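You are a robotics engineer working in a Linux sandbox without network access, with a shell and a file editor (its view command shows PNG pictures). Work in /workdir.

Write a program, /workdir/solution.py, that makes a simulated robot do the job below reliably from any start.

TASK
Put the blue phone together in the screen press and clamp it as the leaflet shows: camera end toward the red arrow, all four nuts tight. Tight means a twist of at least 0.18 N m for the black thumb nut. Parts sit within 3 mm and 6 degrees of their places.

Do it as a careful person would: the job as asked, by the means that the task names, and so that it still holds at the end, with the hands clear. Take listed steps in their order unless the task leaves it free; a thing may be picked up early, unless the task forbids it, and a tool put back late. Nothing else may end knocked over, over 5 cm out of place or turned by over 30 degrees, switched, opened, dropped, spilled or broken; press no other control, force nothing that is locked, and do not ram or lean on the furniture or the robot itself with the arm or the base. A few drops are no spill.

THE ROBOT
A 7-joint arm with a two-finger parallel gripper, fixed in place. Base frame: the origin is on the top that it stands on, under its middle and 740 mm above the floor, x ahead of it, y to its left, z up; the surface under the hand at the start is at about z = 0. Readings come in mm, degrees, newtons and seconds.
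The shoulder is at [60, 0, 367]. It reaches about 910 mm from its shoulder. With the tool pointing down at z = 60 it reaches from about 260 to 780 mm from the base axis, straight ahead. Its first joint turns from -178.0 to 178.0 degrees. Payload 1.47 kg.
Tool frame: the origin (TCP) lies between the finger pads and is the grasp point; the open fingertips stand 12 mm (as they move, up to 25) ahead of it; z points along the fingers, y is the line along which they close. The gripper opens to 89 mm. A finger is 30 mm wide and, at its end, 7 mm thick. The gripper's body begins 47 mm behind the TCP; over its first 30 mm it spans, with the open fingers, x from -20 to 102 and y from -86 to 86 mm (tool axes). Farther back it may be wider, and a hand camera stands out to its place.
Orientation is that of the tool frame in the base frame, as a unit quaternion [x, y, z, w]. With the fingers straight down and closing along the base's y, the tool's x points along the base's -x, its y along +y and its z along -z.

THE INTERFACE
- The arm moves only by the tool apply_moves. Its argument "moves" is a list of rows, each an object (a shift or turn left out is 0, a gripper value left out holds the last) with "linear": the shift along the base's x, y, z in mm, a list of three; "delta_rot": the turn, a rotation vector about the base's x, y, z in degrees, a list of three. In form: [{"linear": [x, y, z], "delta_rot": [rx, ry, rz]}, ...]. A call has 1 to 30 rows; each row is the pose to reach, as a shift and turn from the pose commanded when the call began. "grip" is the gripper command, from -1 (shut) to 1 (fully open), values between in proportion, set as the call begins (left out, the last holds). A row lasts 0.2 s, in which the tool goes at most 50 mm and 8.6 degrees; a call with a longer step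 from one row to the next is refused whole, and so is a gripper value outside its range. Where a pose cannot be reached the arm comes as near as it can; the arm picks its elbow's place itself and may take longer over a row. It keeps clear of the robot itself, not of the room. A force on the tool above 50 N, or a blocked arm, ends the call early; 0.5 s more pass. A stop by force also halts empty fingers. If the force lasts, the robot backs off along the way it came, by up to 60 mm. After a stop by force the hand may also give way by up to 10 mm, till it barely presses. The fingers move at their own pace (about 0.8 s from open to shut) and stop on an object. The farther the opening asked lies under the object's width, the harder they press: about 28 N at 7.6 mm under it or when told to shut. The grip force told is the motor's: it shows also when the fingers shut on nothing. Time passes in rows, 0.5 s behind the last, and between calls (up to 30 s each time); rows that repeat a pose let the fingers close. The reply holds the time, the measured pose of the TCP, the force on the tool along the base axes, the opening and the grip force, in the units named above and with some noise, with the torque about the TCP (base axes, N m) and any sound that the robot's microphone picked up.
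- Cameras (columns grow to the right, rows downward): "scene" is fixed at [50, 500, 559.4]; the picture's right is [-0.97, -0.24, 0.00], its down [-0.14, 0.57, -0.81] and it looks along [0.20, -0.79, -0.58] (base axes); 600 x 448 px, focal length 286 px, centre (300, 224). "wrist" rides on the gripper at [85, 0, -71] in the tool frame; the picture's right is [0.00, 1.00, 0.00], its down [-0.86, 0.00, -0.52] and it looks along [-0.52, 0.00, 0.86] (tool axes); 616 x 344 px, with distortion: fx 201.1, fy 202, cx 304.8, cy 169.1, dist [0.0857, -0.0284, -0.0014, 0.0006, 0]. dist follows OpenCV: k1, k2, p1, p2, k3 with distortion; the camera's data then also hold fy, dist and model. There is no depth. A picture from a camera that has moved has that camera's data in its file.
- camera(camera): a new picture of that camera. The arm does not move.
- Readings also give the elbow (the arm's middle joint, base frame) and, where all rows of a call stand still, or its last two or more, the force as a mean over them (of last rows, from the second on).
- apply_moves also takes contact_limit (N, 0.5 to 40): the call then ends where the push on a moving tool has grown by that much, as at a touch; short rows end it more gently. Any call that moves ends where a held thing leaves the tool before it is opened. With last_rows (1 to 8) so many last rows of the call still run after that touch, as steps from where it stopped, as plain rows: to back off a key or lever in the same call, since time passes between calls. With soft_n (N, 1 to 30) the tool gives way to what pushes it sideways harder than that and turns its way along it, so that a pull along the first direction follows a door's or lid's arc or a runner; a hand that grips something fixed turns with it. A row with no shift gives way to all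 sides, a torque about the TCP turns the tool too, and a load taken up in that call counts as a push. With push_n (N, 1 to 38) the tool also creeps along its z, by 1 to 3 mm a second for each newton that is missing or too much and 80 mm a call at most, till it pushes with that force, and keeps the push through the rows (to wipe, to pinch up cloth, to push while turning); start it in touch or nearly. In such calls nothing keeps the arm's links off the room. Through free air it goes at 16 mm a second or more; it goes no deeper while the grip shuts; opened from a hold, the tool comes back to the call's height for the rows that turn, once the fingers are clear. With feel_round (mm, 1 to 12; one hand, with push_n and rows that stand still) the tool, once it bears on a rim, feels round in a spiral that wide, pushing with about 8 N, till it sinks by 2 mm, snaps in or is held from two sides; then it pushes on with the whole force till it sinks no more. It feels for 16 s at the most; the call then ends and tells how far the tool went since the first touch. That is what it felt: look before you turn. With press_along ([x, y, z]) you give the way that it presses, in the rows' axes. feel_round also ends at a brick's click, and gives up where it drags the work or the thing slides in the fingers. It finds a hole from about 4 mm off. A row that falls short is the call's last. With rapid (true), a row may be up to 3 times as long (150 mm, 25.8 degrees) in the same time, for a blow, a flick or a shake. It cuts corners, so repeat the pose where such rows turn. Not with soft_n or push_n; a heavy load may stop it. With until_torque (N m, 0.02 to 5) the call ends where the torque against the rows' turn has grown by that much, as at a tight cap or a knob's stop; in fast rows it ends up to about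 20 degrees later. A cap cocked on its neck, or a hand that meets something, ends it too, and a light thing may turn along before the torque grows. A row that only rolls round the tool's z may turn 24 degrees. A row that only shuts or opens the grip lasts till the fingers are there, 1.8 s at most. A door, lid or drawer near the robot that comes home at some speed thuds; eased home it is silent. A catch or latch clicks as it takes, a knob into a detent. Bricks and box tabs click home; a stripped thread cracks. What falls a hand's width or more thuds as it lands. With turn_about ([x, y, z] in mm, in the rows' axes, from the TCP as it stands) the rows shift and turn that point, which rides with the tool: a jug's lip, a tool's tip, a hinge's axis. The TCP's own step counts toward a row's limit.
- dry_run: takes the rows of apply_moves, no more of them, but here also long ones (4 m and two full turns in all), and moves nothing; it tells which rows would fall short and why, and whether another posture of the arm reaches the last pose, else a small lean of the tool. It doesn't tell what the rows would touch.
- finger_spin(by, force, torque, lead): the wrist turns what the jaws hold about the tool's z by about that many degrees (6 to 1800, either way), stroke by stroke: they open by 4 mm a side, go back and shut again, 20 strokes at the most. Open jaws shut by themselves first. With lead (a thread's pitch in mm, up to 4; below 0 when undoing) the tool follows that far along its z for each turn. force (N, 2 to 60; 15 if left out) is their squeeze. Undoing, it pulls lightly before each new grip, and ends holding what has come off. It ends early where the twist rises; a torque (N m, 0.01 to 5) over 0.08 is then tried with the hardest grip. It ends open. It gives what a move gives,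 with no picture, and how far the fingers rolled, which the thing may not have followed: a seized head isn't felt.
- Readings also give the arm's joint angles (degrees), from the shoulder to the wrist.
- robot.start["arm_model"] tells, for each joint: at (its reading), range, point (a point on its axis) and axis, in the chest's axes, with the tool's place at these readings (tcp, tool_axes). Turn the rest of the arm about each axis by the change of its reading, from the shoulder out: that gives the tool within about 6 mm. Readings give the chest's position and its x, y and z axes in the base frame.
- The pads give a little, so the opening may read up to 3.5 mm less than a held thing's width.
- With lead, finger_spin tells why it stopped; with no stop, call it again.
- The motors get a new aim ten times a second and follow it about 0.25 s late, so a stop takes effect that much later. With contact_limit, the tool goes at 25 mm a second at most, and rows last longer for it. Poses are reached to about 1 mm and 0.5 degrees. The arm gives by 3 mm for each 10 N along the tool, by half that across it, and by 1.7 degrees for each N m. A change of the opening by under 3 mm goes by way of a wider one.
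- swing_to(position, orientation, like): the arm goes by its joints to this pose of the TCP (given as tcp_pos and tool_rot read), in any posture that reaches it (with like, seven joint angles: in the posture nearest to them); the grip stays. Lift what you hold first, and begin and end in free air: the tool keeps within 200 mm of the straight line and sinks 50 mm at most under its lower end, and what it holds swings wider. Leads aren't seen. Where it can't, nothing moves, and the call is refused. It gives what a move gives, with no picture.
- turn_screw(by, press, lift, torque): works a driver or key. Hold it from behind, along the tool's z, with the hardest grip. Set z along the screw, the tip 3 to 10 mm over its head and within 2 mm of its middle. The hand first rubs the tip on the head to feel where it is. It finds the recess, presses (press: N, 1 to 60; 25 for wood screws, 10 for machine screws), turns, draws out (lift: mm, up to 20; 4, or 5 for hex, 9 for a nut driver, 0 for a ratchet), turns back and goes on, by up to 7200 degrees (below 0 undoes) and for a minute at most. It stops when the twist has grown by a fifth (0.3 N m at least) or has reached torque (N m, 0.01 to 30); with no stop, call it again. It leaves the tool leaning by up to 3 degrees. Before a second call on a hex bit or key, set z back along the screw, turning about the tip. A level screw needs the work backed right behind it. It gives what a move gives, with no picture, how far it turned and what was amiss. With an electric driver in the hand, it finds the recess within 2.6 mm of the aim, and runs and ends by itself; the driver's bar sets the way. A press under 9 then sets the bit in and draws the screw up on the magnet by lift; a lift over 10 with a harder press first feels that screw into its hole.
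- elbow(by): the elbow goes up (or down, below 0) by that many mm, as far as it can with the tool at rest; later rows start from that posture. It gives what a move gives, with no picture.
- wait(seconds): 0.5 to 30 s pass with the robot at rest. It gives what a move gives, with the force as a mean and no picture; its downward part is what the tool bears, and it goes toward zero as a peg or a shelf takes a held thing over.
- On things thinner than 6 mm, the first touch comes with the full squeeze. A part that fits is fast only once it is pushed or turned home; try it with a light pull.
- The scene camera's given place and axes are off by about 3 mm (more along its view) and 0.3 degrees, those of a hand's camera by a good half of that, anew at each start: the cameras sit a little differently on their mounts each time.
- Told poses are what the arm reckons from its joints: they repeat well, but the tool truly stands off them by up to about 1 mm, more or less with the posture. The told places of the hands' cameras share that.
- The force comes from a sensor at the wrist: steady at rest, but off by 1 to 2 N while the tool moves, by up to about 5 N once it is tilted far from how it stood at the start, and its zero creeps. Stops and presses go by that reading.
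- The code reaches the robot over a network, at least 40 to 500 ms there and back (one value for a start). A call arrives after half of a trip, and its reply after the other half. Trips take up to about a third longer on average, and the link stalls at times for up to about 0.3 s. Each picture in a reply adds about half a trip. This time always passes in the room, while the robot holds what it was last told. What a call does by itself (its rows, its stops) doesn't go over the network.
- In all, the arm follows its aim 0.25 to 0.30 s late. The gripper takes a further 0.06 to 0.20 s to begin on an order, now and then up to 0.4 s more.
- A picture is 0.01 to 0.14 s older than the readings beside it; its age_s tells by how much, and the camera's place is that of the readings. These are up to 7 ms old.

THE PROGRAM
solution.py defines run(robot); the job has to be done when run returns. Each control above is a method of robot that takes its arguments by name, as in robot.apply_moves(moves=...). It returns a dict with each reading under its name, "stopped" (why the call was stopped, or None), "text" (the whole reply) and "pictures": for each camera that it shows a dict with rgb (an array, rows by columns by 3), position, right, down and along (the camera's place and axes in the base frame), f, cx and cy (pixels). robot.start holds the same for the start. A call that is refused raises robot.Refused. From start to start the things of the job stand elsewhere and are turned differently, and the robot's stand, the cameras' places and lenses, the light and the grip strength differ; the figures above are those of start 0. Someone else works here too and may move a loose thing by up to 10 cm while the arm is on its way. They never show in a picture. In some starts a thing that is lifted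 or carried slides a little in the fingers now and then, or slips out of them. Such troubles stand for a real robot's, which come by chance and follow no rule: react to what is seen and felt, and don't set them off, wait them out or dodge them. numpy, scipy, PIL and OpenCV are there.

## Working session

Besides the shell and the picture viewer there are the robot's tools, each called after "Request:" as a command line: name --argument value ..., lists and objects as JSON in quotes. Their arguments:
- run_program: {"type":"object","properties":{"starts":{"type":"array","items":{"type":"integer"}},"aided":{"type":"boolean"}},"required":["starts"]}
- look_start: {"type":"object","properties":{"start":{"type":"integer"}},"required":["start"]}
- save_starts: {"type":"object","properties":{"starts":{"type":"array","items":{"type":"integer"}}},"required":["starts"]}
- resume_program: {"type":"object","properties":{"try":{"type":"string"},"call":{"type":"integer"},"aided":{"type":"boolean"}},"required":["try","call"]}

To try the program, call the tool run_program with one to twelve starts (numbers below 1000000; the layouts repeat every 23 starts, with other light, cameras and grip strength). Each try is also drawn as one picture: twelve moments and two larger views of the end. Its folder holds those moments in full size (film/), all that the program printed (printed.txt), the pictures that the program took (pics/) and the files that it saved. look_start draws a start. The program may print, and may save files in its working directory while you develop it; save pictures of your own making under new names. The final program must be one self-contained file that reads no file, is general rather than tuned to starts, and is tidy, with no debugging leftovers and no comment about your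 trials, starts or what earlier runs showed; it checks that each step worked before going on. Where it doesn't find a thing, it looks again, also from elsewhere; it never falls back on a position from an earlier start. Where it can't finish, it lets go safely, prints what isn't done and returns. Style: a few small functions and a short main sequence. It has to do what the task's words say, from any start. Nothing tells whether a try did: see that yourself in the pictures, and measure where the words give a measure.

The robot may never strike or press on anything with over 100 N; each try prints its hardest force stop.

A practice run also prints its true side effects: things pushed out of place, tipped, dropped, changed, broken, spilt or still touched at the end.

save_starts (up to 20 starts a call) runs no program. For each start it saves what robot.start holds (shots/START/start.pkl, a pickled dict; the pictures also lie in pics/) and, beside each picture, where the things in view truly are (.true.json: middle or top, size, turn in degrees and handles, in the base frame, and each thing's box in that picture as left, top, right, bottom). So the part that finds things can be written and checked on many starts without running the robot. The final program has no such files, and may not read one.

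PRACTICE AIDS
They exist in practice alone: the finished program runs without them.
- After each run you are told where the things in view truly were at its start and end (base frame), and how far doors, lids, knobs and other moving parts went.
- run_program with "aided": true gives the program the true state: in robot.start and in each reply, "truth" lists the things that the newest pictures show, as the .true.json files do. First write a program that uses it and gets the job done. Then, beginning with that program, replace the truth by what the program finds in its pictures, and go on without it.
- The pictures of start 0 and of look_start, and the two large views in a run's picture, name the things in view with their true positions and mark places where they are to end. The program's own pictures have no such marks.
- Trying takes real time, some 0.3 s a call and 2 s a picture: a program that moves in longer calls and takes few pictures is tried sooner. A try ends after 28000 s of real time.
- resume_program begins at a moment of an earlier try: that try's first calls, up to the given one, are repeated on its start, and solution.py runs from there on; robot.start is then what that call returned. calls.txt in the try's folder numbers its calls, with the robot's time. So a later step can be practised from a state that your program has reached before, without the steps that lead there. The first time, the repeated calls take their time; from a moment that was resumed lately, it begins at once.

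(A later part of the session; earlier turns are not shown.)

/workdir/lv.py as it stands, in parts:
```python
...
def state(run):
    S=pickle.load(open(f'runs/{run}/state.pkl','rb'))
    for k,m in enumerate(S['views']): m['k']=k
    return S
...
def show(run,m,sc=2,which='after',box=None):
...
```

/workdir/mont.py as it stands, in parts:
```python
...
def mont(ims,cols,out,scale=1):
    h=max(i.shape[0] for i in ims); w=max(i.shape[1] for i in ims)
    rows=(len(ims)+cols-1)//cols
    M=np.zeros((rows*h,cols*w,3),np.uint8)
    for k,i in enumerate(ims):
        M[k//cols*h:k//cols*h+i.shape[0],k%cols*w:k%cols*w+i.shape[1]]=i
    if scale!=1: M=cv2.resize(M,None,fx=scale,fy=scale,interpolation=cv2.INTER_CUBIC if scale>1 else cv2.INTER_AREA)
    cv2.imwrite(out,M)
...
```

```bash
cd /workdir && cat src/b_vision.py
```

```text
# ---------------------------------------------------------------- seeing

def ramp(value, low, high):
    return np.clip((value - low) / (high - low), 0, 1)


def sample(image, pixels, how=cv2.INTER_LINEAR):
    grid = pixels.astype("f4").reshape(-1, pixels.shape[-2], 2)
    return cv2.remap(image, grid, None, how).reshape(pixels.shape[:-1] + image.shape[2:])


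def surround(image, limit):
    """The median of a wide patch round each pixel, kept within the limit."""
    coarse = cv2.medianBlur((255 * ramp(image[::3, ::3], -limit, limit)).round().astype("u1"), 27)
    return (cv2.resize(coarse, image.shape[::-1]) / 127.5 - 1) * limit


def tip_depth(opening):
    """How far the fingertips stand ahead of the TCP; they swing on 55 mm links."""
    return np.sqrt(55 ** 2 - (opening / 2 - 9) ** 2) - 30


def camera_pose(picture):
    T = np.eye(4)
    axes = np.array([picture["right"], picture["down"], picture["along"]]).T
    T[:3, :3], T[:3, 3] = Rotation.from_matrix(axes).as_matrix(), picture["position"]
    return T


def in_sight(points, eye, others):
    """Which of the points none of the other things hides from the eye."""
    shown, rays = np.ones(len(points), bool), (points - eye) / norm(points - eye, axis=1, keepdims=True)
    for other in others:
        shape, offset = other.kind.shape, other.pose[:3, 3] - eye
        near = shown & (offset @ offset - (rays @ offset) ** 2 < shape.extent ** 2)
        if near.any():
            shown[near] = ~shape.hides(other.local(points[near]), other.local(eye))
    return shown


class View:
    """A picture with its camera's pose, which is hand @ mount."""

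    def __init__(self, picture, hand, mount, opening=None):
        self.rgb, self.hand, self.mount = np.asarray(picture["rgb"], "f4"), hand, mount
        self.focal = np.array([picture["f"], picture.get("fy", picture["f"])])
        self.centre = np.array([picture["cx"], picture["cy"]]) - 0.5
        self.lens = picture.get("dist", [0] * 5)
        self.clear = np.zeros(self.rgb.shape[:2], "f4")
        self.clear[2:-2, 2:-2] = 1
        if opening is not None:
            self._blank_gripper(opening)

    def _blank_gripper(self, opening):
        parts = [[(15.5, -0.6, 7.6, 0.6), (15.5, -0.6, 7.6, -18)],
                 [(15.5, -0.6, 12, -15), (15.5, -0.6, 12, -38)],
                 [(16, -0.6, 18, -37), (16, -0.6, 22, -50)],
                 [(12, -3, 20, -42), (12, -12, 60, -72)]]
        for part, side in product(parts, (1, -1)):
            corners = [(s * x, side * (opening / 2 + y), tip_depth(opening) + z)
                       for x, *span, z in part for y in span for s in (1, -1)]
            hull = cv2.convexHull(self.project(corners, self.hand).round().astype("i4"))
            cv2.fillConvexPoly(self.clear, hull, 0)
        self.clear[int(self.project((22, 0, -45), self.hand)[1]):] = 0

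    @property
    def pose(self):
        return self.hand @ self.mount

    @property
    def eye(self):
        return self.pose[:3, 3]

    def project(self, points, frame=np.eye(4)):
        """Pixels of points that are given in a frame, or in each of a stack of frames."""
        T = np.moveaxis(inv(self.pose) @ frame, -2, 0)[:3].astype("f4")
        x, y, z = T[..., :3] @ np.reshape(points, (-1, 3)).T.astype("f4") + T[..., 3:]
        x, y = (x / np.maximum(z, 1)).clip(-9, 9), (y / np.maximum(z, 1)).clip(-9, 9)
        k1, k2, p1, p2, k3, fx, fy, cx, cy = np.r_[self.lens, self.focal, self.centre].astype("f4")
        r = np.minimum(x * x + y * y, 3.4)
        gain = 1 + r * (k1 + r * (k2 + r * k3)) + 2 * p1 * y + 2 * p2 * x
        pixels = np.stack([fx * (x * gain + p2 * r) + cx, fy * (y * gain + p1 * r) + cy], -1)
        return pixels.reshape(frame.shape[:-2] + np.shape(points)[:-1] + (2,))

    def on_level(self, pixels, z):
        """Where the rays through these pixels meet the level plane at z."""
        bent = ((pixels - self.centre) / self.focal).reshape(-1, 1, 2)
        rays = cv2.undistortPoints(bent, np.eye(3), np.array(self.lens, float))[:, 0]
        rays = np.c_[rays, np.ones(len(rays))] @ self.pose[:3, :3].T
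        return self.eye + rays * (z - self.eye[2]) / rays[:, 2:]

    def shows(self, points, others=()):
        shown = sample(self.clear, self.project(points)) > 0.99
        shown[shown] = in_sight(points[shown], self.eye, others)
        return shown

    @cached_property
    def smooth(self):
        return cv2.GaussianBlur(self.rgb, (0, 0), 0.6)

    @cached_property
    def maps(self):
        """How well each pixel fits each colour, judged against the grey of the bench top."""
        logs = np.log(self.smooth + 10)
        warmth, light = logs[..., 0] - logs[..., 2], logs.mean(2)
        lit = (self.clear > 0) & (light > np.percentile(light[self.clear > 0], 80) - 0.5)
        grey = lit & (abs(warmth - np.percentile(warmth[lit], 30)) < 0.05)
        red, green, blue = np.moveaxis(logs - np.median(logs[grey], 0), 2, 0)
        light, a, b = (red + green + blue) / 3, red - green, green - blue
        plain = ramp(np.hypot(a, b), 0.32, 0.2)
        pale = ramp(light - np.maximum(surround(light, 3), -0.3), 0.03, 0.18) * plain
        warmth = a + b - surround(a + b, 0.06)
        pits = cv2.morphologyEx(light, cv2.MORPH_BLACKHAT, cv2.getStructuringElement(cv2.MORPH_ELLIPSE, (17, 17)))
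        slope = np.hypot(*(norm(cv2.Sobel(logs, -1, *axis), axis=2) for axis in ((1, 0), (0, 1)))) / 8
        maps = dict(
            red=ramp(a, 0.35, 0.6) * ramp(b, 0.7, 0.45),
            yellow=ramp(b, 0.45, 0.75) * ramp(a, 0.45, 0.3),
            gold=ramp(b, 0.12, 0.25) * ramp(a, 0.45, 0.3) * ramp(a, 0, 0.06),
            blue=ramp(a + b, -0.2, -0.45) * ramp(b, -0.05, -0.15),
            green=ramp(a, -0.12, -0.25) * ramp(b, 0.03, 0.12),
            glass=ramp(b - a, 0.02, 0.06) * ramp(a, -0.01, -0.05) * plain,
            dark=ramp(light, -0.4, -0.7) * plain,
            metal=ramp(light, -0.7, -0.4) * plain,
            pale=pale,
            cream=np.maximum(ramp(warmth, 0.03, 0.1) * ramp(warmth, 0.45, 0.3) * ramp(light, -1, -0.7),
                             pale * ramp(self.smooth[..., 0], 240, 250)),
            hole=ramp(pits, 0.15, 0.5),
            bare=ramp(abs(light + 0.1), 0.4, 0.3) * ramp(np.hypot(a, b), 0.1, 0.07),
            edge=cv2.GaussianBlur(slope / (slope + 0.08), (0, 0), 0.7))
        return {name: (image * self.clear).astype("f4") for name, image in maps.items()}

    def find_edges(self, points, along, window):
        """For each point: the nearest strong edge's pixel, the normal there, and a weight."""
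        pixels = self.project(points)
        tangent = self.project(points + along) - pixels
        tangent /= norm(tangent, axis=1, keepdims=True) + 1e-9
        normal = tangent[:, ::-1] * [1, -1]
        offsets = np.arange(-window - 1.5, window + 1.6, 0.5)
        line = pixels[:, None] + offsets[:, None] * normal[:, None]
        profile = np.mean([sample(self.smooth, line + k * tangent[:, None], cv2.INTER_CUBIC) for k in (-1, 0, 1)], 0)
        slope = norm(profile[:, 2:] - profile[:, :-2], axis=2)
        before, peak, after, offsets = slope[:, :-2], slope[:, 1:-1], slope[:, 2:], offsets[2:-2]
        merit = ((peak >= before) & (peak >= after)) * np.sqrt(peak) * np.exp(-(offsets / window) ** 2)
        merit *= sample(self.clear, line[:, 2:-2]) > 0.99
        best = np.arange(len(points)), merit.argmax(1)
        bend = np.minimum(before[best] - 2 * peak[best] + after[best], -1e-6)
        shift = offsets[best[1]] + np.clip((before[best] - after[best]) / bend / 4, -0.3, 0.3)
        return pixels + shift[:, None] * normal, normal, ramp(peak[best], 3, 16) * (merit[best] > 0)


def seen_edges(thing, view, others):
    points, along = thing.kind.shape.edges(thing.local(view.eye))
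    shown = view.shows(carry(thing.pose, points), others)
    return points[shown], along[shown]


def edge_equations(thing, view, others, window):
    """Pixel errors of the model's edges, their weights, and how they change per mm along each axis."""
    points, along = seen_edges(thing, view, others)
    points = carry(thing.pose, points)
    if not len(points):
        return points, np.zeros(0), np.zeros(0), points
    found, normal, weight = view.find_edges(points, along @ thing.pose[:3, :3].T, window)
    pixels = view.project(points)
    slope = np.array([((view.project(points + axis) - pixels) * normal).sum(1) for axis in np.eye(3) / 10]).T
    error = ((found - pixels) * normal).sum(1)
    return points, error, weight / (1 + (error / (0.4 * window)) ** 2), 10 * slope


def fit_edges(thing, views, doubt, others=(), prior=None, windows=(2.5, 2, 1.5, 1.5, 1, 1, 1)):
    """Pulls the thing's pose onto the edges in the views; returns the share of its edges found."""
    prior, stiffness = thing.pose if prior is None else prior, 1 / np.square(doubt)
    for window in windows:
        equations = [edge_equations(thing, view, others, window) for view in views]
        points, error, weight, slope = map(np.concatenate, zip(*equations))
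        J = np.c_[slope, np.radians(np.cross(points - thing.pose[:3, 3], slope))]
        off = between(prior, thing.pose)
        step = np.linalg.solve(J.T * weight @ J + np.diag(stiffness), J.T @ (weight * error) - stiffness * off)
        thing.pose = nudge(thing.pose, step)
    return ramp(weight, 0.05, 0.45).sum() / max(len(weight), 30)


def colour_probes(thing, view, others):
    """For each colour of the thing, the points to test in this view and their weights."""
    shape, eye = thing.kind.shape, thing.local(view.eye)
    as_a_whole = thing.tumbled and shape.small
    for colour, (points, sign) in ({shape.tint: shape.silhouette(eye)} if as_a_whole else shape.spots).items():
        keep = view.shows(carry(thing.pose, points), others)
        for s in shape.solids:
            if s.colour == colour:
                keep &= ~s.hides(2 * points - eye, eye) | (s.outline_distance(points) < 0) | as_a_whole
        if (sign[keep] > 0).sum() > 10:
            yield colour, points[keep], balanced(sign[keep])


def likeness(thing, views, others=()):
    """From 0 to 1: how well the colours of the thing show where its pose says they should."""
    scores = {}
    for view in views:
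        for colour, points, weights in colour_probes(thing, view, others):
            score = sample(view.maps[colour], view.project(points, thing.pose)) @ weights
            scores.setdefault(colour, []).append(score)
    means = [max(np.mean(s), 0.2 if colour == "pale" else 0.03) for colour, s in scores.items()]
    return float(np.exp(np.mean(np.log(means)))) if means else 0.0


def search_pose(thing, views, doubt, others=(), ignore="", counts=(900, 400, 300, 200, 200, 200, 200)):
    """Moves the thing to the pose nearby that fits colours and edges best; returns that score."""
    probes = []
    for view in views:
        colours = [p for p in colour_probes(thing, view, others) if p[0] != ignore]
        probes += [(view, colour, points, weights / len(colours)) for colour, points, weights in colours]
        points = seen_edges(thing, view, others)[0]
        if len(points):
            probes.append((view, "edge", points, np.full(len(points), 1.5 / max(len(points), 30))))
    mean, cover = np.zeros(6), np.eye(6)
    for count in counts:
        steps = RANDOM.multivariate_normal(mean, cover, count)
        poses = nudge(thing.pose, steps * doubt)
        score = -0.01 * (steps ** 2).sum(1)
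        for view, name, points, weights in probes:
            score += sample(view.maps[name], view.project(points, poses)) @ weights / len(views)
        best = steps[np.argsort(-score)[:25]]
        mean, cover = best[:8].mean(0), 0.8 * np.cov(best.T) + 0.2 * cover
    thing.pose = nudge(thing.pose, mean * doubt)
    return score.max()


def mosaic(views, name, grid, others=()):
    """A colour map laid out on a grid of points, each taken from the views most nearly above it."""
    total, weights = np.zeros(grid.shape[:2]), np.zeros(grid.shape[:2])
    for view in views:
        rays = view.eye - grid
        weight = (rays[..., 2] / norm(rays, axis=2)) ** 24 * view.shows(grid, others)
        total += weight * sample(view.maps[name], view.project(grid))
        weights += weight
    return (total / (weights + 1e-12)).astype("f4")


def spot(kind, views, middle, half, others=()):
    """Rough poses of the likeliest things of this kind lying flat in a square round the middle."""
    shape = kind.shape
    step = 1.25 if shape.small else 2.0 if shape.size < 50 else 3.0
    grid, patch = square_grid(half + shape.size, step) + middle, square_grid(shape.size + 6, step)
    maps = {c: mosaic(views, c, grid + [0, 0, z], others) for c, z in shape.colours.items()}
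    best, turn = np.zeros(grid.shape[:2], "f4"), np.zeros(grid.shape[:2])
    for yaw in range(0, kind.period or 1, 12 if shape.size < 50 else 6):
        local = carry(at(yaw=-yaw), patch)
        score = np.prod([np.maximum(cv2.filter2D(image, -1, balanced(shape.pattern(c, local))), 0.04)
                         for c, image in maps.items()], 0)
        turn[score > best], best = yaw, np.maximum(best, score)
    for _ in range(6 if shape.small else 3):
        cell = np.unravel_index(best.argmax(), best.shape)
        if best[cell] ** (1 / len(maps)) < 0.17:
            return
        yield Thing(kind, at(*grid[cell], turn[cell]))
        cv2.circle(best, (int(cell[1]), int(cell[0])), int(min(shape.size + 4, 40) / step), 0, -1)


def refine(thing, views, doubt, others):
    """A copy of the thing, moved within the doubt to where it fits the views best."""
    guess, doubt = copy(thing), np.array([*doubt[:5], doubt[5] if thing.kind.period or thing.tumbled else 0.01])
    search_pose(guess, views, doubt, others)
    edges = fit_edges(guess, views, doubt / 2, others, prior=thing.pose)
    sunk = -carry(guess.pose, guess.kind.shape.rim)[:, 2].min()
    guess.sureness = np.sqrt(edges * likeness(guess, views, others)) - 0.1 * ramp(sunk, 1.5, 5)
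    return guess


def measure(thing, views, others=()):
    """Turns a rough pose into an exact one, flat unless the views say otherwise; returns how sure it is."""
    if thing.tumbled:
        best = refine(thing, views, TUMBLED, others)
        thing.pose, thing.sureness = best.pose, best.sureness
        return thing.sureness
    top, level = carry(thing.pose, thing.kind.shape.slabs[0].top * UP), thing.pose[2, 3]
    flat = at(*top[:2], level * (level > 11), yaw_of(thing.pose))
    best = refine(Thing(thing.kind, flat), views, LYING, others)
    for turn in thing.kind.lookalike:
        if 0.2 < best.sureness < 0.8:
            best = max(best, refine(Thing(thing.kind, flat @ at(yaw=turn)), views, LYING, others), key=sureness_of)
    for start in (best, thing):
        free = refine(start, views, LEANING, others) if start.sureness > 0.2 and best.sureness < 0.88 else best
        if free.sureness > best.sureness + (0.2 if thing.kind.shape.small else 0.05):
            best = free
    thing.pose, thing.sureness = best.pose, best.sureness
    return thing.sureness


def spot_specks(kind, views, middle, known, others):
    """Places in space, the likeliest first, where the views agree on a patch of the kind's tint and size."""
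    grid = np.concatenate([square_grid(160, 3) + [*middle[:2], z] for z in range(2, 78, 5)])
    total, count = 0, 0
    for view in views:
        image = view.maps[kind.shape.tint].copy()
        for thing in known:
            pixels = view.project(thing.kind.shape.rim, thing.pose)
            cv2.fillConvexPoly(image, cv2.convexHull(pixels.round().astype("i4")), 0)
        shown = view.shows(grid, others)
        total, count = total + shown * np.log(sample(image, view.project(grid)) + 0.02), count + shown
    agreed = np.dstack(np.split(np.exp(total / np.maximum(count, 1)) * ramp(count, 0.5, 2), 16))
    radius = min(kind.shape.size, 35) / 3
    score = cv2.GaussianBlur(agreed, (0, 0), radius / 2.5) - cv2.GaussianBlur(agreed, (0, 0), 1.5 * radius)
    score = np.concatenate(np.moveaxis(score, 2, 0))
    while score.max() > 0.08:
        place = grid[np.unravel_index(score.argmax(), score.shape)]
        yield place
        score[norm((grid - place)[..., :2], axis=2) < kind.shape.size + 8] = 0


def find_attitude(kind, speck, views, others):
    """The part at a speck, in whichever attitude fits the views best and rests on something."""
    shape, guesses = kind.shape, []
    doubt = np.array([2 + shape.size / 10] * 3 + [12] * 3)
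    spins = range(0, kind.period or 1, 45 if shape.small else 90)
    for (tilt, spin), yaw in product([(0, 0), *product(kind.tilts, spins)], range(0, 360, 30)):
        turned = at(*speck, yaw) @ pose(turn=(tilt, 0, 0)) @ at(z=-shape.height / 2, yaw=spin)
        guesses.append(Thing(kind, turned, tumbled=True))
        guesses[-1].sureness = search_pose(guesses[-1], views, doubt, counts=(200, 120, 100))
    for count, share in ((16, 0.7), (6, 0.4)):
        best = sorted(guesses, key=sureness_of)[-count:]
        guesses = [refine(guess, views, share * doubt, others) for guess in best]
    for guess in guesses:
        rim = carry(guess.pose, shape.rim)
        gap = min([rim[:, 2].min()] + [other.kind.shape.distance(other.local(rim)).min() for other in others])
        guess.sureness -= 0.1 * ramp(abs(gap), 1, 4) * shape.small
    return max(guesses, key=sureness_of)


def spot_press(view):
    """(Score, pose) for each red speck that may be the arrow on the press's plain metal base."""
    _, _, stats, middles = cv2.connectedComponentsWithStats((view.maps["red"] > 0.3).astype("u1"))
    logs, line = np.log(view.rgb + 10), np.linspace(-1, 1, 25)
    for middle, area in zip(middles[1:], stats[1:, 4]):
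        arrow, right, below = view.on_level(middle + [(0, 0), (1, 0), (0, 1)], 12)
        if not 50 < area * norm(np.cross(right - arrow, below - arrow)) < 350 or norm(arrow) > 900:
            continue
        poses = pose(arrow, np.arange(0, 360, 1.5)[:, None] * [0, 0, 1]) @ at(-86, 0, -12)

        def colours(x, y):
            points = np.stack(np.broadcast_arrays(x, y, 12), -1).reshape(-1, 3)
            return sample(logs, view.project(points, poses))

        steps = [colours(90 * line, s * 53) - colours(90 * line, s * 59) for s in (1, -1)]
        steps += [colours(s * 99, 45 * line) - colours(s * 105, 45 * line) for s in (1, -1)]
        face = colours(np.linspace(-90, 65, 20)[:, None], np.linspace(-48, 48, 10))
        tint, light = face - face.mean(2, keepdims=True), face.mean(2)
        score = (ramp(norm(steps, axis=3), 0, 0.25).mean((0, 2))
                 - 8 * norm(tint - np.median(tint, 1)[:, None], axis=2).mean(1)
                 - 3 * abs(light[:, 10:] - light[:, :-10]).mean(1))
        yield score.max(), poses[score.argmax()]


def spot_leaflets(press, views):
    """The leaflets propped up behind the press: busy sheets with a sharp outline and a plain surround."""
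    rim, out = LEAFLET.shape.slabs[0].outline(24)
    feet = np.array(list(product(range(-800, 400, 5), range(120, 400, 4), [0])))
    poses = press.pose @ pose(feet, (60, 0, 0)) @ at(y=150)
    total, count = 0, 30
    for view in views:
        face, edge, near, far = (view.project(ring, poses)
                                 for ring in (0.8 * rim, rim, rim + 7 * out, rim + 20 * out))
        shown = (sample(view.clear, edge) > 0.99) & (sample(view.clear, far) > 0.99)
        score = [sample(view.maps["edge"], ring) * shown for ring in (face, edge, near, far)]
        total, count = total + np.sum(score, 2).T @ [0.3, 1, -0.9, -0.4], count + shown.sum(1)
    score = total / count
    for _ in range(2):
        leaflet = Thing(LEAFLET, poses[score.argmax()], sureness=score.max())
        fit_edges(leaflet, views, [8, 8, 0.3, 0.1, 0.1, 1], windows=(4, 3, 2, 2))
        yield leaflet
        score[abs(feet[:, 0] - feet[score.argmax(), 0]) < 440] = -1


def calibrate(press, views):
    """Fits the press's pose and the camera's place on the hand together; returns the latter."""
    stiffness, moved = 1 / np.square([50, 50, 0.01, 0.02, 0.02, 20, 2, 2, 3, 0.2, 0.2, 0.2]), np.zeros(12)
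    for window in (6, 5, 4, 3, 3, 2, 2, 1.5, 1.5, 1, 1):
        normal, pull = np.diag(stiffness), -stiffness * moved
        for view in views:
            points, error, weight, slope = edge_equations(press, view, (), window)
            levers = [np.radians(np.cross(points - origin, slope)) for origin in (press.pose[:3, 3], view.eye)]
            J = np.c_[slope, levers[0], -slope @ view.hand[:3, :3], -levers[1] @ view.hand[:3, :3]]
            normal, pull = normal + J.T * weight @ J, pull + J.T @ (weight * error)
        step = np.linalg.solve(normal, pull)
        moved += step
        press.pose = nudge(press.pose, step[:6])
        for view in views:
            view.mount = nudge(view.mount, step[6:])
    return views[0].mount
```

```bash
cd /workdir && cat ed.py lg.sh lv.py mkres.py mv.py tr.py build.sh t17.py; ls runs
```

```text
import re,glob
def _find(a):
    fs=[f for f in sorted(glob.glob('/workdir/src/[a-y]_*.py')) if a in open(f).read()]
    assert len(fs)==1,(a,fs);return fs[0]
def sub(a,b):
    f=_find(a);s=open(f).read();assert s.count(a)==1,(a,s.count(a));open(f,'w').write(s.replace(a,b))
def put(name,text):
    """replace a top-level def/class"""
    key=name if name.startswith('class ') else 'def '+name+'('
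    f=_find('\n'+key);s=open(f).read();a=s.index('\n'+key)+1
    m=re.search(r'\n\n\n(?=\S)',s[a:]);b=a+m.start() if m else len(s.rstrip('\n'))
    new=s[:a]+text.strip('\n')+s[b:] if text.strip() else s[:a].rstrip('\n')+s[b:]
    open(f,'w').write(new)
#!/bin/bash
# lg.sh RUN from to [width]
awk -v a=$2 -v b=$3 '{n=substr($1,2)+0; if (n>=a && n<=b) print}' runs/$1/log.txt | grep -v -e 'plan_grasp' -e in_the_way -e '> aim_at' -e 'release' -e recover -e 'dry every row' -e 'try_to' -e '> close_in' -e '> pick' -e '> inspect' -e "'grip': 1.0" -e '> misfit' -e ' fill' -e '> insert' -e '< put_' -e '< insert' | sed -e 's/apply_moves/mv/; s/(the readings are from after the stop); the commanded pose is now the measured one//; s/ \+/ /g; s/{kind=[^}]*}//; s/contact_limit/cl/; s/stops so far: [0-9]*, the hardest at [0-9]* N;\?//; s/the force on the tool changed by as much as was asked.*/touch/; s/ el [0-9.]*//; s/ cpu.*//; s/, /,/g; s/stopped in //' | cut -c1-${4:-190}
"""lv.py RUN n1 n2 ... : overlays of logged views (after-state). options via env SC (scale), CROP=x,y,z,size"""
from off import *
import sys
ALLK={k.name:k for k in (*PARTS,PRESS,PROP,WALL,STAND)}
@cache
def state(run):
    S=pickle.load(open(f'runs/{run}/state.pkl','rb'))
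    for k,m in enumerate(S['views']): m['k']=k
    return S
def getview(run,m):
    f=sorted(glob.glob(f'runs/{run}/pics/*_wrist.png'),key=lambda f:int(os.path.basename(f).split('_')[0]))[m['k']-len(state(run)['views'])]
    return View(loadpic(f),m['hand'],m['mount'],m['op'])
def ths(snap): return [Thing(ALLK[n],p,s,pl) for n,p,s,pl in snap]
def show(run,m,sc=2,which='after',box=None):
    v=getview(run,m);T=ths(m[which]);P=[t for t in T if t.kind in PARTS or t.kind is PRESS]
    im=overlay(v,P,sc=sc,others=[t for t in T if t.kind is not PLATE])
    for t in P:
        u=v.project(t.pose[:3,3])*sc
        if abs(u).max()<5000: cv2.putText(im,'%s %d'%(t.kind.name.split()[-1][:3],t.sureness*100),(int(u[0])+12,int(u[1])-12),0,.45,(255,0,255),1)
    if box: im=im[int(box[1]*sc):int(box[3]*sc),int(box[0]*sc):int(box[2]*sc)].copy()
    cv2.putText(im,f'{run} {m["n"]}',(3,14),0,.5,(0,255,255),1)
    return im
def chart(run):
    S=state(run);im=cv2.cvtColor(cv2.resize(255-S['clutter'],None,fx=2,fy=2),8)
    for t in ths(S['views'][-1]['after']):
        for p in carry(t.pose,t.kind.shape.rim): cv2.circle(im,tuple(((p-S['grid0'])[:2]/2).astype(int).tolist()),0,(0,0,255) if t.sureness<.6 else (0,160,0))
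    return im[::-1]
if __name__=='__main__':
    run=sys.argv[1];S=state(run);sc=float(os.environ.get('SC',1.5));box=os.environ.get('BOX');box=box and eval(box)
    ims=[show(run,min(S['views'],key=lambda m:abs(m['n']-int(n))),sc,os.environ.get('W','before'),box) for n in sys.argv[2:]]
    mont(ims,min(len(ims),int(os.environ.get('C',2))),'tmp/a.png')
class FakeArm:
    def __init__(s,m): s.hand=s.aim=m['hand'];s.mount=m['mount'];s.opening=m['op'];s.load=None;s.hold=m['hold']
def restore(run,n=None,which='after'):
    S=state(run);m=S['views'][-1] if n is None else min(S['views'],key=lambda m:abs(m['n']-n));T=ths(m[which])
    b=Bench(T[0],[t for t in T if t.kind is PROP]);b.things=[t for t in T if t.kind in PARTS];b.press.placed=True
    b.clutter=(S['clutter']/255).astype('f4');b.bulky=cv2.dilate(cv2.erode(cv2.blur(b.clutter,(3,3)),np.ones((9,9))),np.ones((17,17)))
    a=FakeArm(m)
    if m['load']: a.load=min((t for t in b.things if t.kind.name==m['load']),key=lambda t:norm((t.pose-a.hand)[:3,3]))
    return a,b,m
"""mkres.py RUN N [before|after]: writes x_state.py giving resumed(robot)->arm,bench ; default run continues the job"""
from lv import *
import base64,zlib
run,n=sys.argv[1],int(sys.argv[2]);S=state(run)
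m=max((m for m in S['views'] if m['n']<=n),key=lambda m:m['n']);which=sys.argv[3] if len(sys.argv)>3 else 'after'
print('view',m['n'],m['load'])
D=dict(T=[(a,p.tolist(),float(s),bool(pl)) for a,p,s,pl in m[which]],mount=m['mount'].tolist(),hold=None if m['hold'] is None else m['hold'].tolist(),load=m['load'],cl=(S['clutter']//32*36).tolist())
open('x_state.py','w').write(f'''

def resumed(robot):
    import base64,zlib,pickle
    D=pickle.loads(zlib.decompress(base64.b64decode({base64.b64encode(zlib.compress(pickle.dumps(D)))!r})))
    K={{k.name:k for k in (*PARTS,PRESS,PROP,WALL,STAND)}};T=[Thing(K[n],np.array(p),s,pl) for n,p,s,pl in D['T']]
    b=Bench(T[0],[t for t in T if t.kind is PROP]);b.things=[t for t in T if t.kind in PARTS]
    b.clutter=(np.array(D['cl'])/252).astype('f4');b.bulky=cv2.dilate(cv2.erode(cv2.blur(b.clutter,(3,3)),np.ones((9,9))),np.ones((17,17)))
    st=dict(robot.start,pictures=dict(wrist=dict(right=[1,0,0],down=[0,1,0],along=[0,0,1],position=[0,0,0])));robot.start=st
    a=Arm(robot);a.mount=np.array(D['mount']);_S['n']={n}
    if D['load']: a.hold=np.array(D['hold']);a.load=min((t for t in b.things if t.kind.name==D['load']),key=lambda t:norm((t.pose-a.hand)[:3,3]))
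    return a,b

def go_on(arm,bench,upto=99):
    for seat in SEATS[sum(t.placed for t in bench.things):upto]: fill(arm,bench,seat)

def run(robot):
    go_on(*resumed(robot),{os.environ.get('UPTO',99)})
''')
"""mv.py run:n[:x,y] ... crops round the image middle; env SC,C,W,H(alf sizes)"""
from lv import *
sc=float(os.environ.get('SC',1.6));hx,hy=eval(os.environ.get('H','125,95'));ims=[]
for s in sys.argv[1:]:
    run,n,*c=s.split(':');run=[os.path.basename(r) for r in glob.glob('runs/0'+run.replace('s','_start'))][0]
    m=min(state(run)['views'],key=lambda m:abs(m['n']-int(n)));x,y=eval(c[0]) if c else (305,max(hy,115))
    ims.append(cv2.resize(show(run,m,sc,os.environ.get('W','after'),(x-hx,y-hy,x+hx,y+hy)),(int(2*hx*sc),int(2*hy*sc))))
mont(ims,min(len(ims),int(os.environ.get('C',4))),'tmp/a.png')
"""tr.py RUN kind n... : truth vs mine at views"""
from lv import *
run=sys.argv[1];k=KINDS[sys.argv[2]]
for n in sys.argv[3:]:
    m=max((m for m in state(run)['views'] if m['n']<=int(n)),key=lambda m:m['n'])
    T=[t for t in ths(m['after']) if t.kind is k]
    if not T: print(m['n'],'none');continue
    g=min(T,key=lambda t:norm((t.pose-m['hand'])[:2,3]));c=carry(g.pose,(0,0,k.shape.height/2));z=carry(g.pose,k.shape.rim)[:,2]
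    print(m['n'],'mine',c.round(1),'yaw %.0f tilt %.0f z %.1f..%.1f s%.2f'%(yaw_of(g.pose),tilt_of(g.pose),z.min(),z.max(),g.sureness),'true',[(t['centre'],t['yaw'],t['tilt'],t['foot_top_z']) for t in m['truth'] or [] if k.name in t['name'] and norm(t['centre']-c)<40])
#!/bin/bash
# build.sh [final | extra files]
cd /workdir
if [ "$1" = final ]; then cat src/[a-y]_*.py > solution.py; else cat src/[a-y]_*.py "$@" src/z_hooks.py > solution.py; fi
python3 -m py_compile solution.py && wc -l solution.py
from lv import *
R=pose(turn=Rotation.random(150000,random_state=0).as_rotvec(degrees=True));R=R[R[:,2,2]<-.25]
for run,n,xy in (('020_start11',987,(617,-600)),('020_start7',668,(858,-12)),('020_start0',747,(875,-159))):
  a,b,m=restore(run,n);t=min(b.things,key=lambda t:norm(t.pose[:2,3]-xy));print(run,b.press.local(SHOULDER))
  for P in (b.press.local(t.pose[:3,3]),(235,350,0),(235,390,0),(280,390,0)):
    top=carry(b.press.pose,P)+14*UP;out=[]
    for op in (0,):
        C=np.array([(14*x,(op/2+6)*y,tip_depth(op)) for x,y in CORNERS]);c=carry(R,C);low=c[np.arange(len(R)),c[...,2].argmin(1)]
        H=R.copy();H[:,:3,3]=top-low;H=H[(stretch(H)<646)&(wrist_roll(H)<160)]
        if not len(H): out.append('unreach');continue
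        g=room(H,hand_balls(op),b.screens);i=g.argmax();B=hand_balls(op)
        lf=min(b.screens[2:],key=lambda l:norm(l.pose[:3,3]-top));gb=lf.kind.shape.distance(lf.local(carry(H[i],B[:,:3])))-B[:,3]
        out.append(f'n {(g>0).sum()} best {g[i]:.1f} elev {tilt_of(H[i])-90:.0f} wr {wrist_roll(H[i:i+1])[0]:.0f} ball {B[gb.argmin()]} {gb.min():.1f}')
    print('  ',np.round(P[:2]),'r %.0f'%norm((top-SHOULDER)[:2]),*out)
002_start1
004_start11
005_start11
006_start23
006_start24
006_start25
007_start11
008_start11
009_start11
010_start0
011_start0
012_start0
012_start11
012_start3
012_start5
013_start0
013_start11
013_start3
014_start3
014_start7
015_start7
016_start7
017_start1
017_start11
017_start3
017_start7
018_start1
019_start1
019_start2
020_start0
020_start11
020_start2
020_start3
020_start5
020_start7
```

```bash
cd /workdir && ls runs/020_start7 | head; ls runs/020_start7/film | head -20; ls shots | head -40; nproc; free -g; python3 t17.py
```

```text
calls.txt
film
film.png
log.txt
pics
printed.txt
solution.py
state.pkl
00_0s.png
01_54s.png
02_105s.png
03_150s.png
04_244s.png
05_395s.png
06_610s.png
07_793s.png
08_982s.png
09_1155s.png
10_1554s.png
11_1954s.png
0
1
10
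11
12
13
14
15
16
17
18
19
2
20
21
22
23
24
25
26
27
3
4
46
47
5
6
7
8
9
2
               total        used        free      shared  buff/cache   available
Mem:               3           0           3           0           0           3
Swap:              0           0           0
020_start11 [-355.6  -179.33  367.  ]
   [247. 375.] r 819 n 0 best -8.9 elev 30 wr 37 ball [ -32.    0. -100.   28.] -8.9
   [235 350] r 793 n 35 best 10.8 elev 39 wr 37 ball [   0.  -22. -100.   42.] 10.8
   [235 390] r 820 n 0 best -21.6 elev 28 wr 39 ball [   0.  -22. -100.   42.] -21.6
   [280 390] r 853 n 0 best -26.2 elev 26 wr 67 ball [ -32.    0. -100.   28.] -26.2
020_start7 [-312.87 -197.59  367.01]
   [261. 358.] r 799 n 281 best 21.2 elev 40 wr 45 ball [ -32.    0. -100.   28.] 21.2
   [235 350] r 775 n 107 best 17.1 elev 36 wr 45 ball [  0. -38. -70.  26.] 18.0
   [235 390] r 803 n 0 best -11.8 elev 23 wr 62 ball [ -32.    0. -100.   28.] -11.8
   [280 390] r 835 n 5 best 2.7 elev 24 wr 38 ball [   0.  -22. -100.   42.] 2.7
020_start0 [-412.47 -197.8   367.07]
   [276. 266.] r 830 n 3127 best 30.0 elev 40 wr 115 ball [  0.   -18.   -35.74  18.  ] 34.1
   [235 350] r 848 n 0 best -17.0 elev 30 wr 58 ball [  0.    25.   -55.74  22.  ] -17.0
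   [235 390] r 875 unreach
   [280 390] r 908 unreach
```

Request:
look_start --start 7

```text
time_s: 0.0
tcp_pos: [334.8, -263.3, 339.7]
tool_rot: [-0.001, 1.0, 0.0, 0.0]
wrist_force: [0.0, 0.0, 0.0]
moment: [0.0, 0.0, 0.0]
opening: 88.8
finger_force: 0.1
joint angles: [-49.5, -17.6, 5.2, 132.8, 1.7, 64.8, 134.6]
elbow: [38.0, 32.9, 662.1]
chest position: [0.1, -0.1, 367.0]
chest axes: [[1.0, 0.0, 0.0], [0.0, 1.0, 0.0], [0.0, 0.0, 1.0]]
pictures: runs/021_start7/pics/000_scene.png, runs/021_start7/pics/000_wrist.png
```

View /workdir/runs/021_start7/pics/000_scene.png

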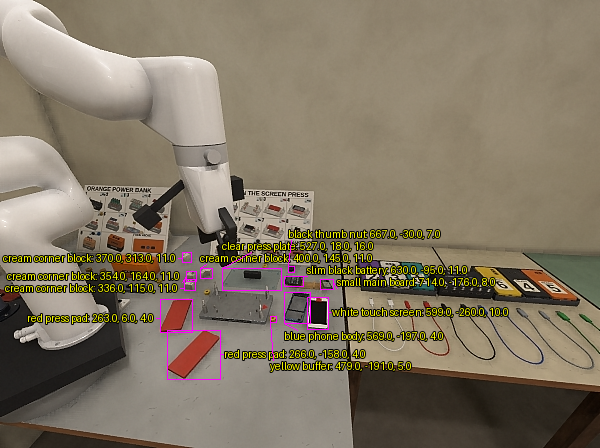

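```bash
cd /workdir && cat t16.py; cat off.py; ls shots/7 shots/7/pics; python3 -c "
import json;print(json.dumps(json.load(open('shots/7/pics/000_scene.true.json')))[:2500])"
```

```text
from lv import *
for run,n,xy in (('020_start2',1113,(504,-662)),('020_start7',668,(858,-12)),('020_start11',987,(617,-600)),('020_start0',747,(875,-159))):
    a,b,m=restore(run,n);t=min(b.things,key=lambda t:norm(t.pose[:2,3]-xy))
    print(run,'press frame',b.press.local(t.pose[:3,3]),'leaflets',[b.press.local(carry(l.pose,(0,-150,0))) for l in b.screens[2:]],'wall',b.press.local(b.screens[1].pose[:3,3]))
    N=40000;r=np.random.default_rng(0);d=r.uniform(0,360,N);roll=r.uniform(-35,35,N);p=r.uniform(-40,68,N)
    H=t.pose@pose(3*UP,np.outer(d,UP))@DOWN@pose(turn=np.outer(roll,(1,0,0)))@pose(turn=np.outer(p,(0,1,0)))@pose(np.outer(np.sign(p)*7,(1,0,0))-tip_depth(26)*UP)
    H[:,2,3]-=np.minimum(carry(H,finger_corners(26))[...,2].min(1)-1,0)
    st=np.maximum(stretch(H),stretch(H@STAND_OFF));k=st<655;H,d,roll,p,st=H[k],d[k],roll[k],p[k],st[k]
    G=np.array([np.minimum(room(H,hand_balls(33),[o]),room(H@STAND_OFF,hand_balls(33),[o])) for o in b.screens[1:]]);g=G.min(0);wr=wrist_roll(H)
    for name,k in (('now',(abs(roll)<21)&(p<48)&(st<644)&(wr<160)),('pitch',(abs(roll)<21)&(st<644)&(wr<160)),('pitch,roll7',(abs(roll)<7)&(st<644)&(wr<160)),('all',st<644),('650',(abs(roll)<21)&(p<48)&(st<650))):
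        if k.any(): i=np.flatnonzero(k)[g[k].argmax()];print('  ',name,(g[k]>0).sum(),'best gap',G[:,i],'roll %.0f pitch %.0f wr %.0f st %.0f'%(roll[i],p[i],wr[i],st[i]))
from dev import *
import time
for f in sorted(glob.glob('src/[a-y]_*.py')): exec(compile(open(f).read(),f,'exec'))
def twist(T): return between(np.eye(4),T)
_d=pickle.load(open('shots/0/start.pkl','rb'))
M0=np.eye(4);M0[:3,:3]=np.array([[0,1,0],[-.8558,0,-.5173],[-.5173,0,.8558]]).T;M0[:3,3]=[85.2,0,-70.8]
def mkview(f,op=89,corr=np.zeros(6)):
    p=loadpic(f);return View(p,camera_pose(p)@inv(M0),nudge(M0,corr),op)
def overlay(view,ths,sc=3,crop=None,text='',others=()):
    im=view.rgb[:,:,::-1].copy();im[view.clear==0]=im[view.clear==0]*.8+[50,0,50]
    im=cv2.resize(im.clip(0,255).astype('u1'),None,fx=sc,fy=sc,interpolation=cv2.INTER_CUBIC)
    for t in ths:
        for u in view.project(carry(t.pose,seen_edges(t,view,others)[0])): cv2.circle(im,tuple(int(round(x)) for x in (u+.5)*sc-.5),1 if sc>2 else 0,(0,255,0),-1)
    if crop:
        c=(view.project(carry(ths[0].pose,[0,0,5]))*sc).astype(int)
        im=cv2.getRectSubPix(im,(crop,crop),(float(c[0]),float(c[1])))
    cv2.putText(im,text,(3,14),0,.5,(0,255,255),1)
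    return im
KINDS=dict(block=BLOCK,pad=PAD,body=BODY,battery=BATTERY,board=BOARD,screen=SCREEN,plate=PLATE,buffer=BUFFER,nut=NUT)
def wrap(a): return (a+180)%360-180
shots/7:
pics
start.pkl

shots/7/pics:
000_scene.json
000_scene.png
000_scene.true.json
000_wrist.json
000_wrist.png
000_wrist.true.json
{"time_s": 0.0, "things": [{"name": "cream corner block", "centre": [354.0, 164.0, 11.0], "size": [28.0, 28.0, 22.0], "yaw": 130.0, "tilt": 0, "foot_top_z": [0.0, 22.0], "box": [186, 271, 196, 281]}, {"name": "cream corner block", "centre": [336.0, 115.0, 11.0], "size": [28.0, 28.0, 22.0], "yaw": 130.0, "tilt": 0, "foot_top_z": [0.0, 22.0], "box": [184, 279, 195, 290]}, {"name": "cream corner block", "centre": [400.0, 145.0, 11.0], "size": [28.0, 28.0, 22.0], "yaw": 40.0, "tilt": 0, "foot_top_z": [0.0, 22.0], "box": [200, 268, 212, 278]}, {"name": "cream corner block", "centre": [370.0, 313.0, 11.0], "size": [28.0, 28.0, 22.0], "yaw": -67.0, "tilt": 0, "foot_top_z": [0.0, 22.0], "box": [182, 252, 191, 262]}, {"name": "red press pad", "centre": [266.0, -158.0, 4.0], "size": [120.0, 57.0, 8.0], "yaw": -153.0, "tilt": 0, "foot_top_z": [0.0, 8.0], "box": [167, 330, 220, 379]}, {"name": "red press pad", "centre": [263.0, 6.0, 4.0], "size": [120.0, 57.0, 8.0], "yaw": 60.0, "tilt": 0, "foot_top_z": [0.0, 8.0], "box": [160, 299, 192, 332]}, {"name": "blue phone body", "centre": [569.0, -197.0, 4.0], "size": [120.0, 57.0, 8.0], "yaw": -141.0, "tilt": 0, "foot_top_z": [0.0, 8.0], "box": [284, 292, 310, 323]}, {"name": "small main board", "centre": [714.0, -176.0, 8.0], "size": [36.0, 51.0, 5.0], "yaw": -25.0, "tilt": 17, "foot_top_z": [0.0, 15.0], "box": [320, 279, 333, 289]}, {"name": "slim black battery", "centre": [630.0, -95.0, 11.0], "size": [62.0, 46.0, 5.0], "yaw": -47.0, "tilt":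 0, "foot_top_z": [9.0, 14.0], "box": [284, 276, 303, 286]}, {"name": "white touch screen", "centre": [599.0, -260.0, 10.0], "size": [120.0, 57.0, 2.0], "yaw": 45.0, "tilt": 0, "foot_top_z": [9.0, 12.0], "box": [307, 297, 328, 329]}, {"name": "clear press plate", "centre": [527.0, 18.0, 16.0], "size": [194.0, 104.0, 32.0], "yaw": -45.0, "tilt": 0, "foot_top_z": [0.0, 32.0], "box": [222, 268, 281, 290]}, {"name": "yellow buffer", "centre": [600.0, 55.0, 5.0], "size": [18.0, 18.0, 9.0], "yaw": 119.0, "tilt": 0, "foot_top_z": [0.0, 9.0]}, {"name": "yellow buffer", "centre": [479.0, -191.0, 5.0], "size": [18.0, 18.0, 9.0], "yaw": 178.0, "tilt": 0, "foot_top_z": [0.0, 9.0], "box": [270, 316, 276, 322]}, {"name": "yellow buffer", "centre": [253.0, 216.0, 5.0], "size": [18.0, 18.0, 9.0], "yaw": 32.0, "tilt": 0, "foot_top_z": [0.0, 9.0]}, {"name": "yellow buffer", "centre": [368.0, 45.0, 5.0], "size": [18.0, 18.0, 9.0], "yaw": 39.0, "tilt": 0, "foot_top_z": [0.0, 9.0]}, {"name": "black thumb 
```

```bash
cd /workdir && python3 - <<'E'
from lv import *
ims=[]
for run,n in (('020_start2',1113),('020_start7',668),('020_start11',987),('020_start0',747)):
    m=min(state(run)['views'],key=lambda m:abs(m['n']-n));ims.append(show(run,m,1.4,'after'))
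mont(ims,2,'tmp/a.png')
E
python3 t16.py
```

```text
020_start2 press frame [256.69 313.58  -0.13] leaflets [array([-613.35,  234.58,    0.1 ]), array([ -1.18, 249.46,   1.22])] wall [-613.14  383.64    0.  ]
   now 0 best gap [23.47 23.47 -1.29] roll 20 pitch 42 wr 80 st 642
   pitch 0 best gap [23.47 23.47 -1.29] roll 20 pitch 42 wr 80 st 642
   pitch,roll7 0 best gap [17.49 17.49 -5.84] roll 4 pitch 62 wr 131 st 644
   all 225 best gap [22.1 22.1 22.1] roll 34 pitch 1 wr 45 st 638
   650 0 best gap [29.15 29.15 -0.65] roll 20 pitch 18 wr 16 st 647
020_start7 press frame [261.19 357.92  -0.07] leaflets [array([-607.52,  238.12,    0.22]), array([  0.43, 247.48,   0.87])] wall [-607.03  388.09    0.07]
   now 0 best gap [24.33 24.33 -4.27] roll 19 pitch 41 wr 78 st 643
   pitch 0 best gap [18.35 18.35 -1.9 ] roll 20 pitch 53 wr 95 st 644
   pitch,roll7 0 best gap [19.93 19.93 -7.48] roll -6 pitch 57 wr 151 st 643
   all 45 best gap [21.02 21.02  9.22] roll 35 pitch 25 wr 43 st 643
   650 0 best gap [24.09 24.09 -2.19] roll 17 pitch 43 wr 90 st 650
020_start11 press frame [246.82 375.47  -0.16] leaflets [array([  0.16, 248.63,   0.85]), array([-610.32,  238.68,    1.12])] wall [  0.6  398.7   -0.01]
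   now 0 best gap [ 21.63 -29.73  21.63] roll 20 pitch 47 wr 62 st 638
   pitch 0 best gap [ 18.38 -28.97  18.38] roll 17 pitch 55 wr 83 st 643
   pitch,roll7 0 best gap [ 21.88 -32.16  21.88] roll 7 pitch 54 wr 99 st 644
   all 0 best gap [ 14.11 -20.28  14.11] roll 34 pitch 50 wr 57 st 641
   650 0 best gap [ 23.74 -27.42  23.74] roll 20 pitch 41 wr 62 st 646
020_start0 press frame [276.12 266.23  -0.1 ] leaflets [array([-610.08,  238.72,    0.59]), array([  0.28, 250.34,   1.21])] wall [-609.89  388.12    0.08]
   now 322 best gap [25.23 25.23 25.23] roll 20 pitch 37 wr 26 st 644
   pitch 729 best gap [25.23 25.23 25.23] roll 20 pitch 37 wr 26 st 644
   pitch,roll7 191 best gap [23.44 23.44 23.44] roll 6 pitch 51 wr 77 st 642
   all 1797 best gap [26.22 26.22 26.22] roll 25 pitch 26 wr 43 st 642
   650 519 best gap [26.34 26.34 26.24] roll 20 pitch 34 wr 24 st 649
```

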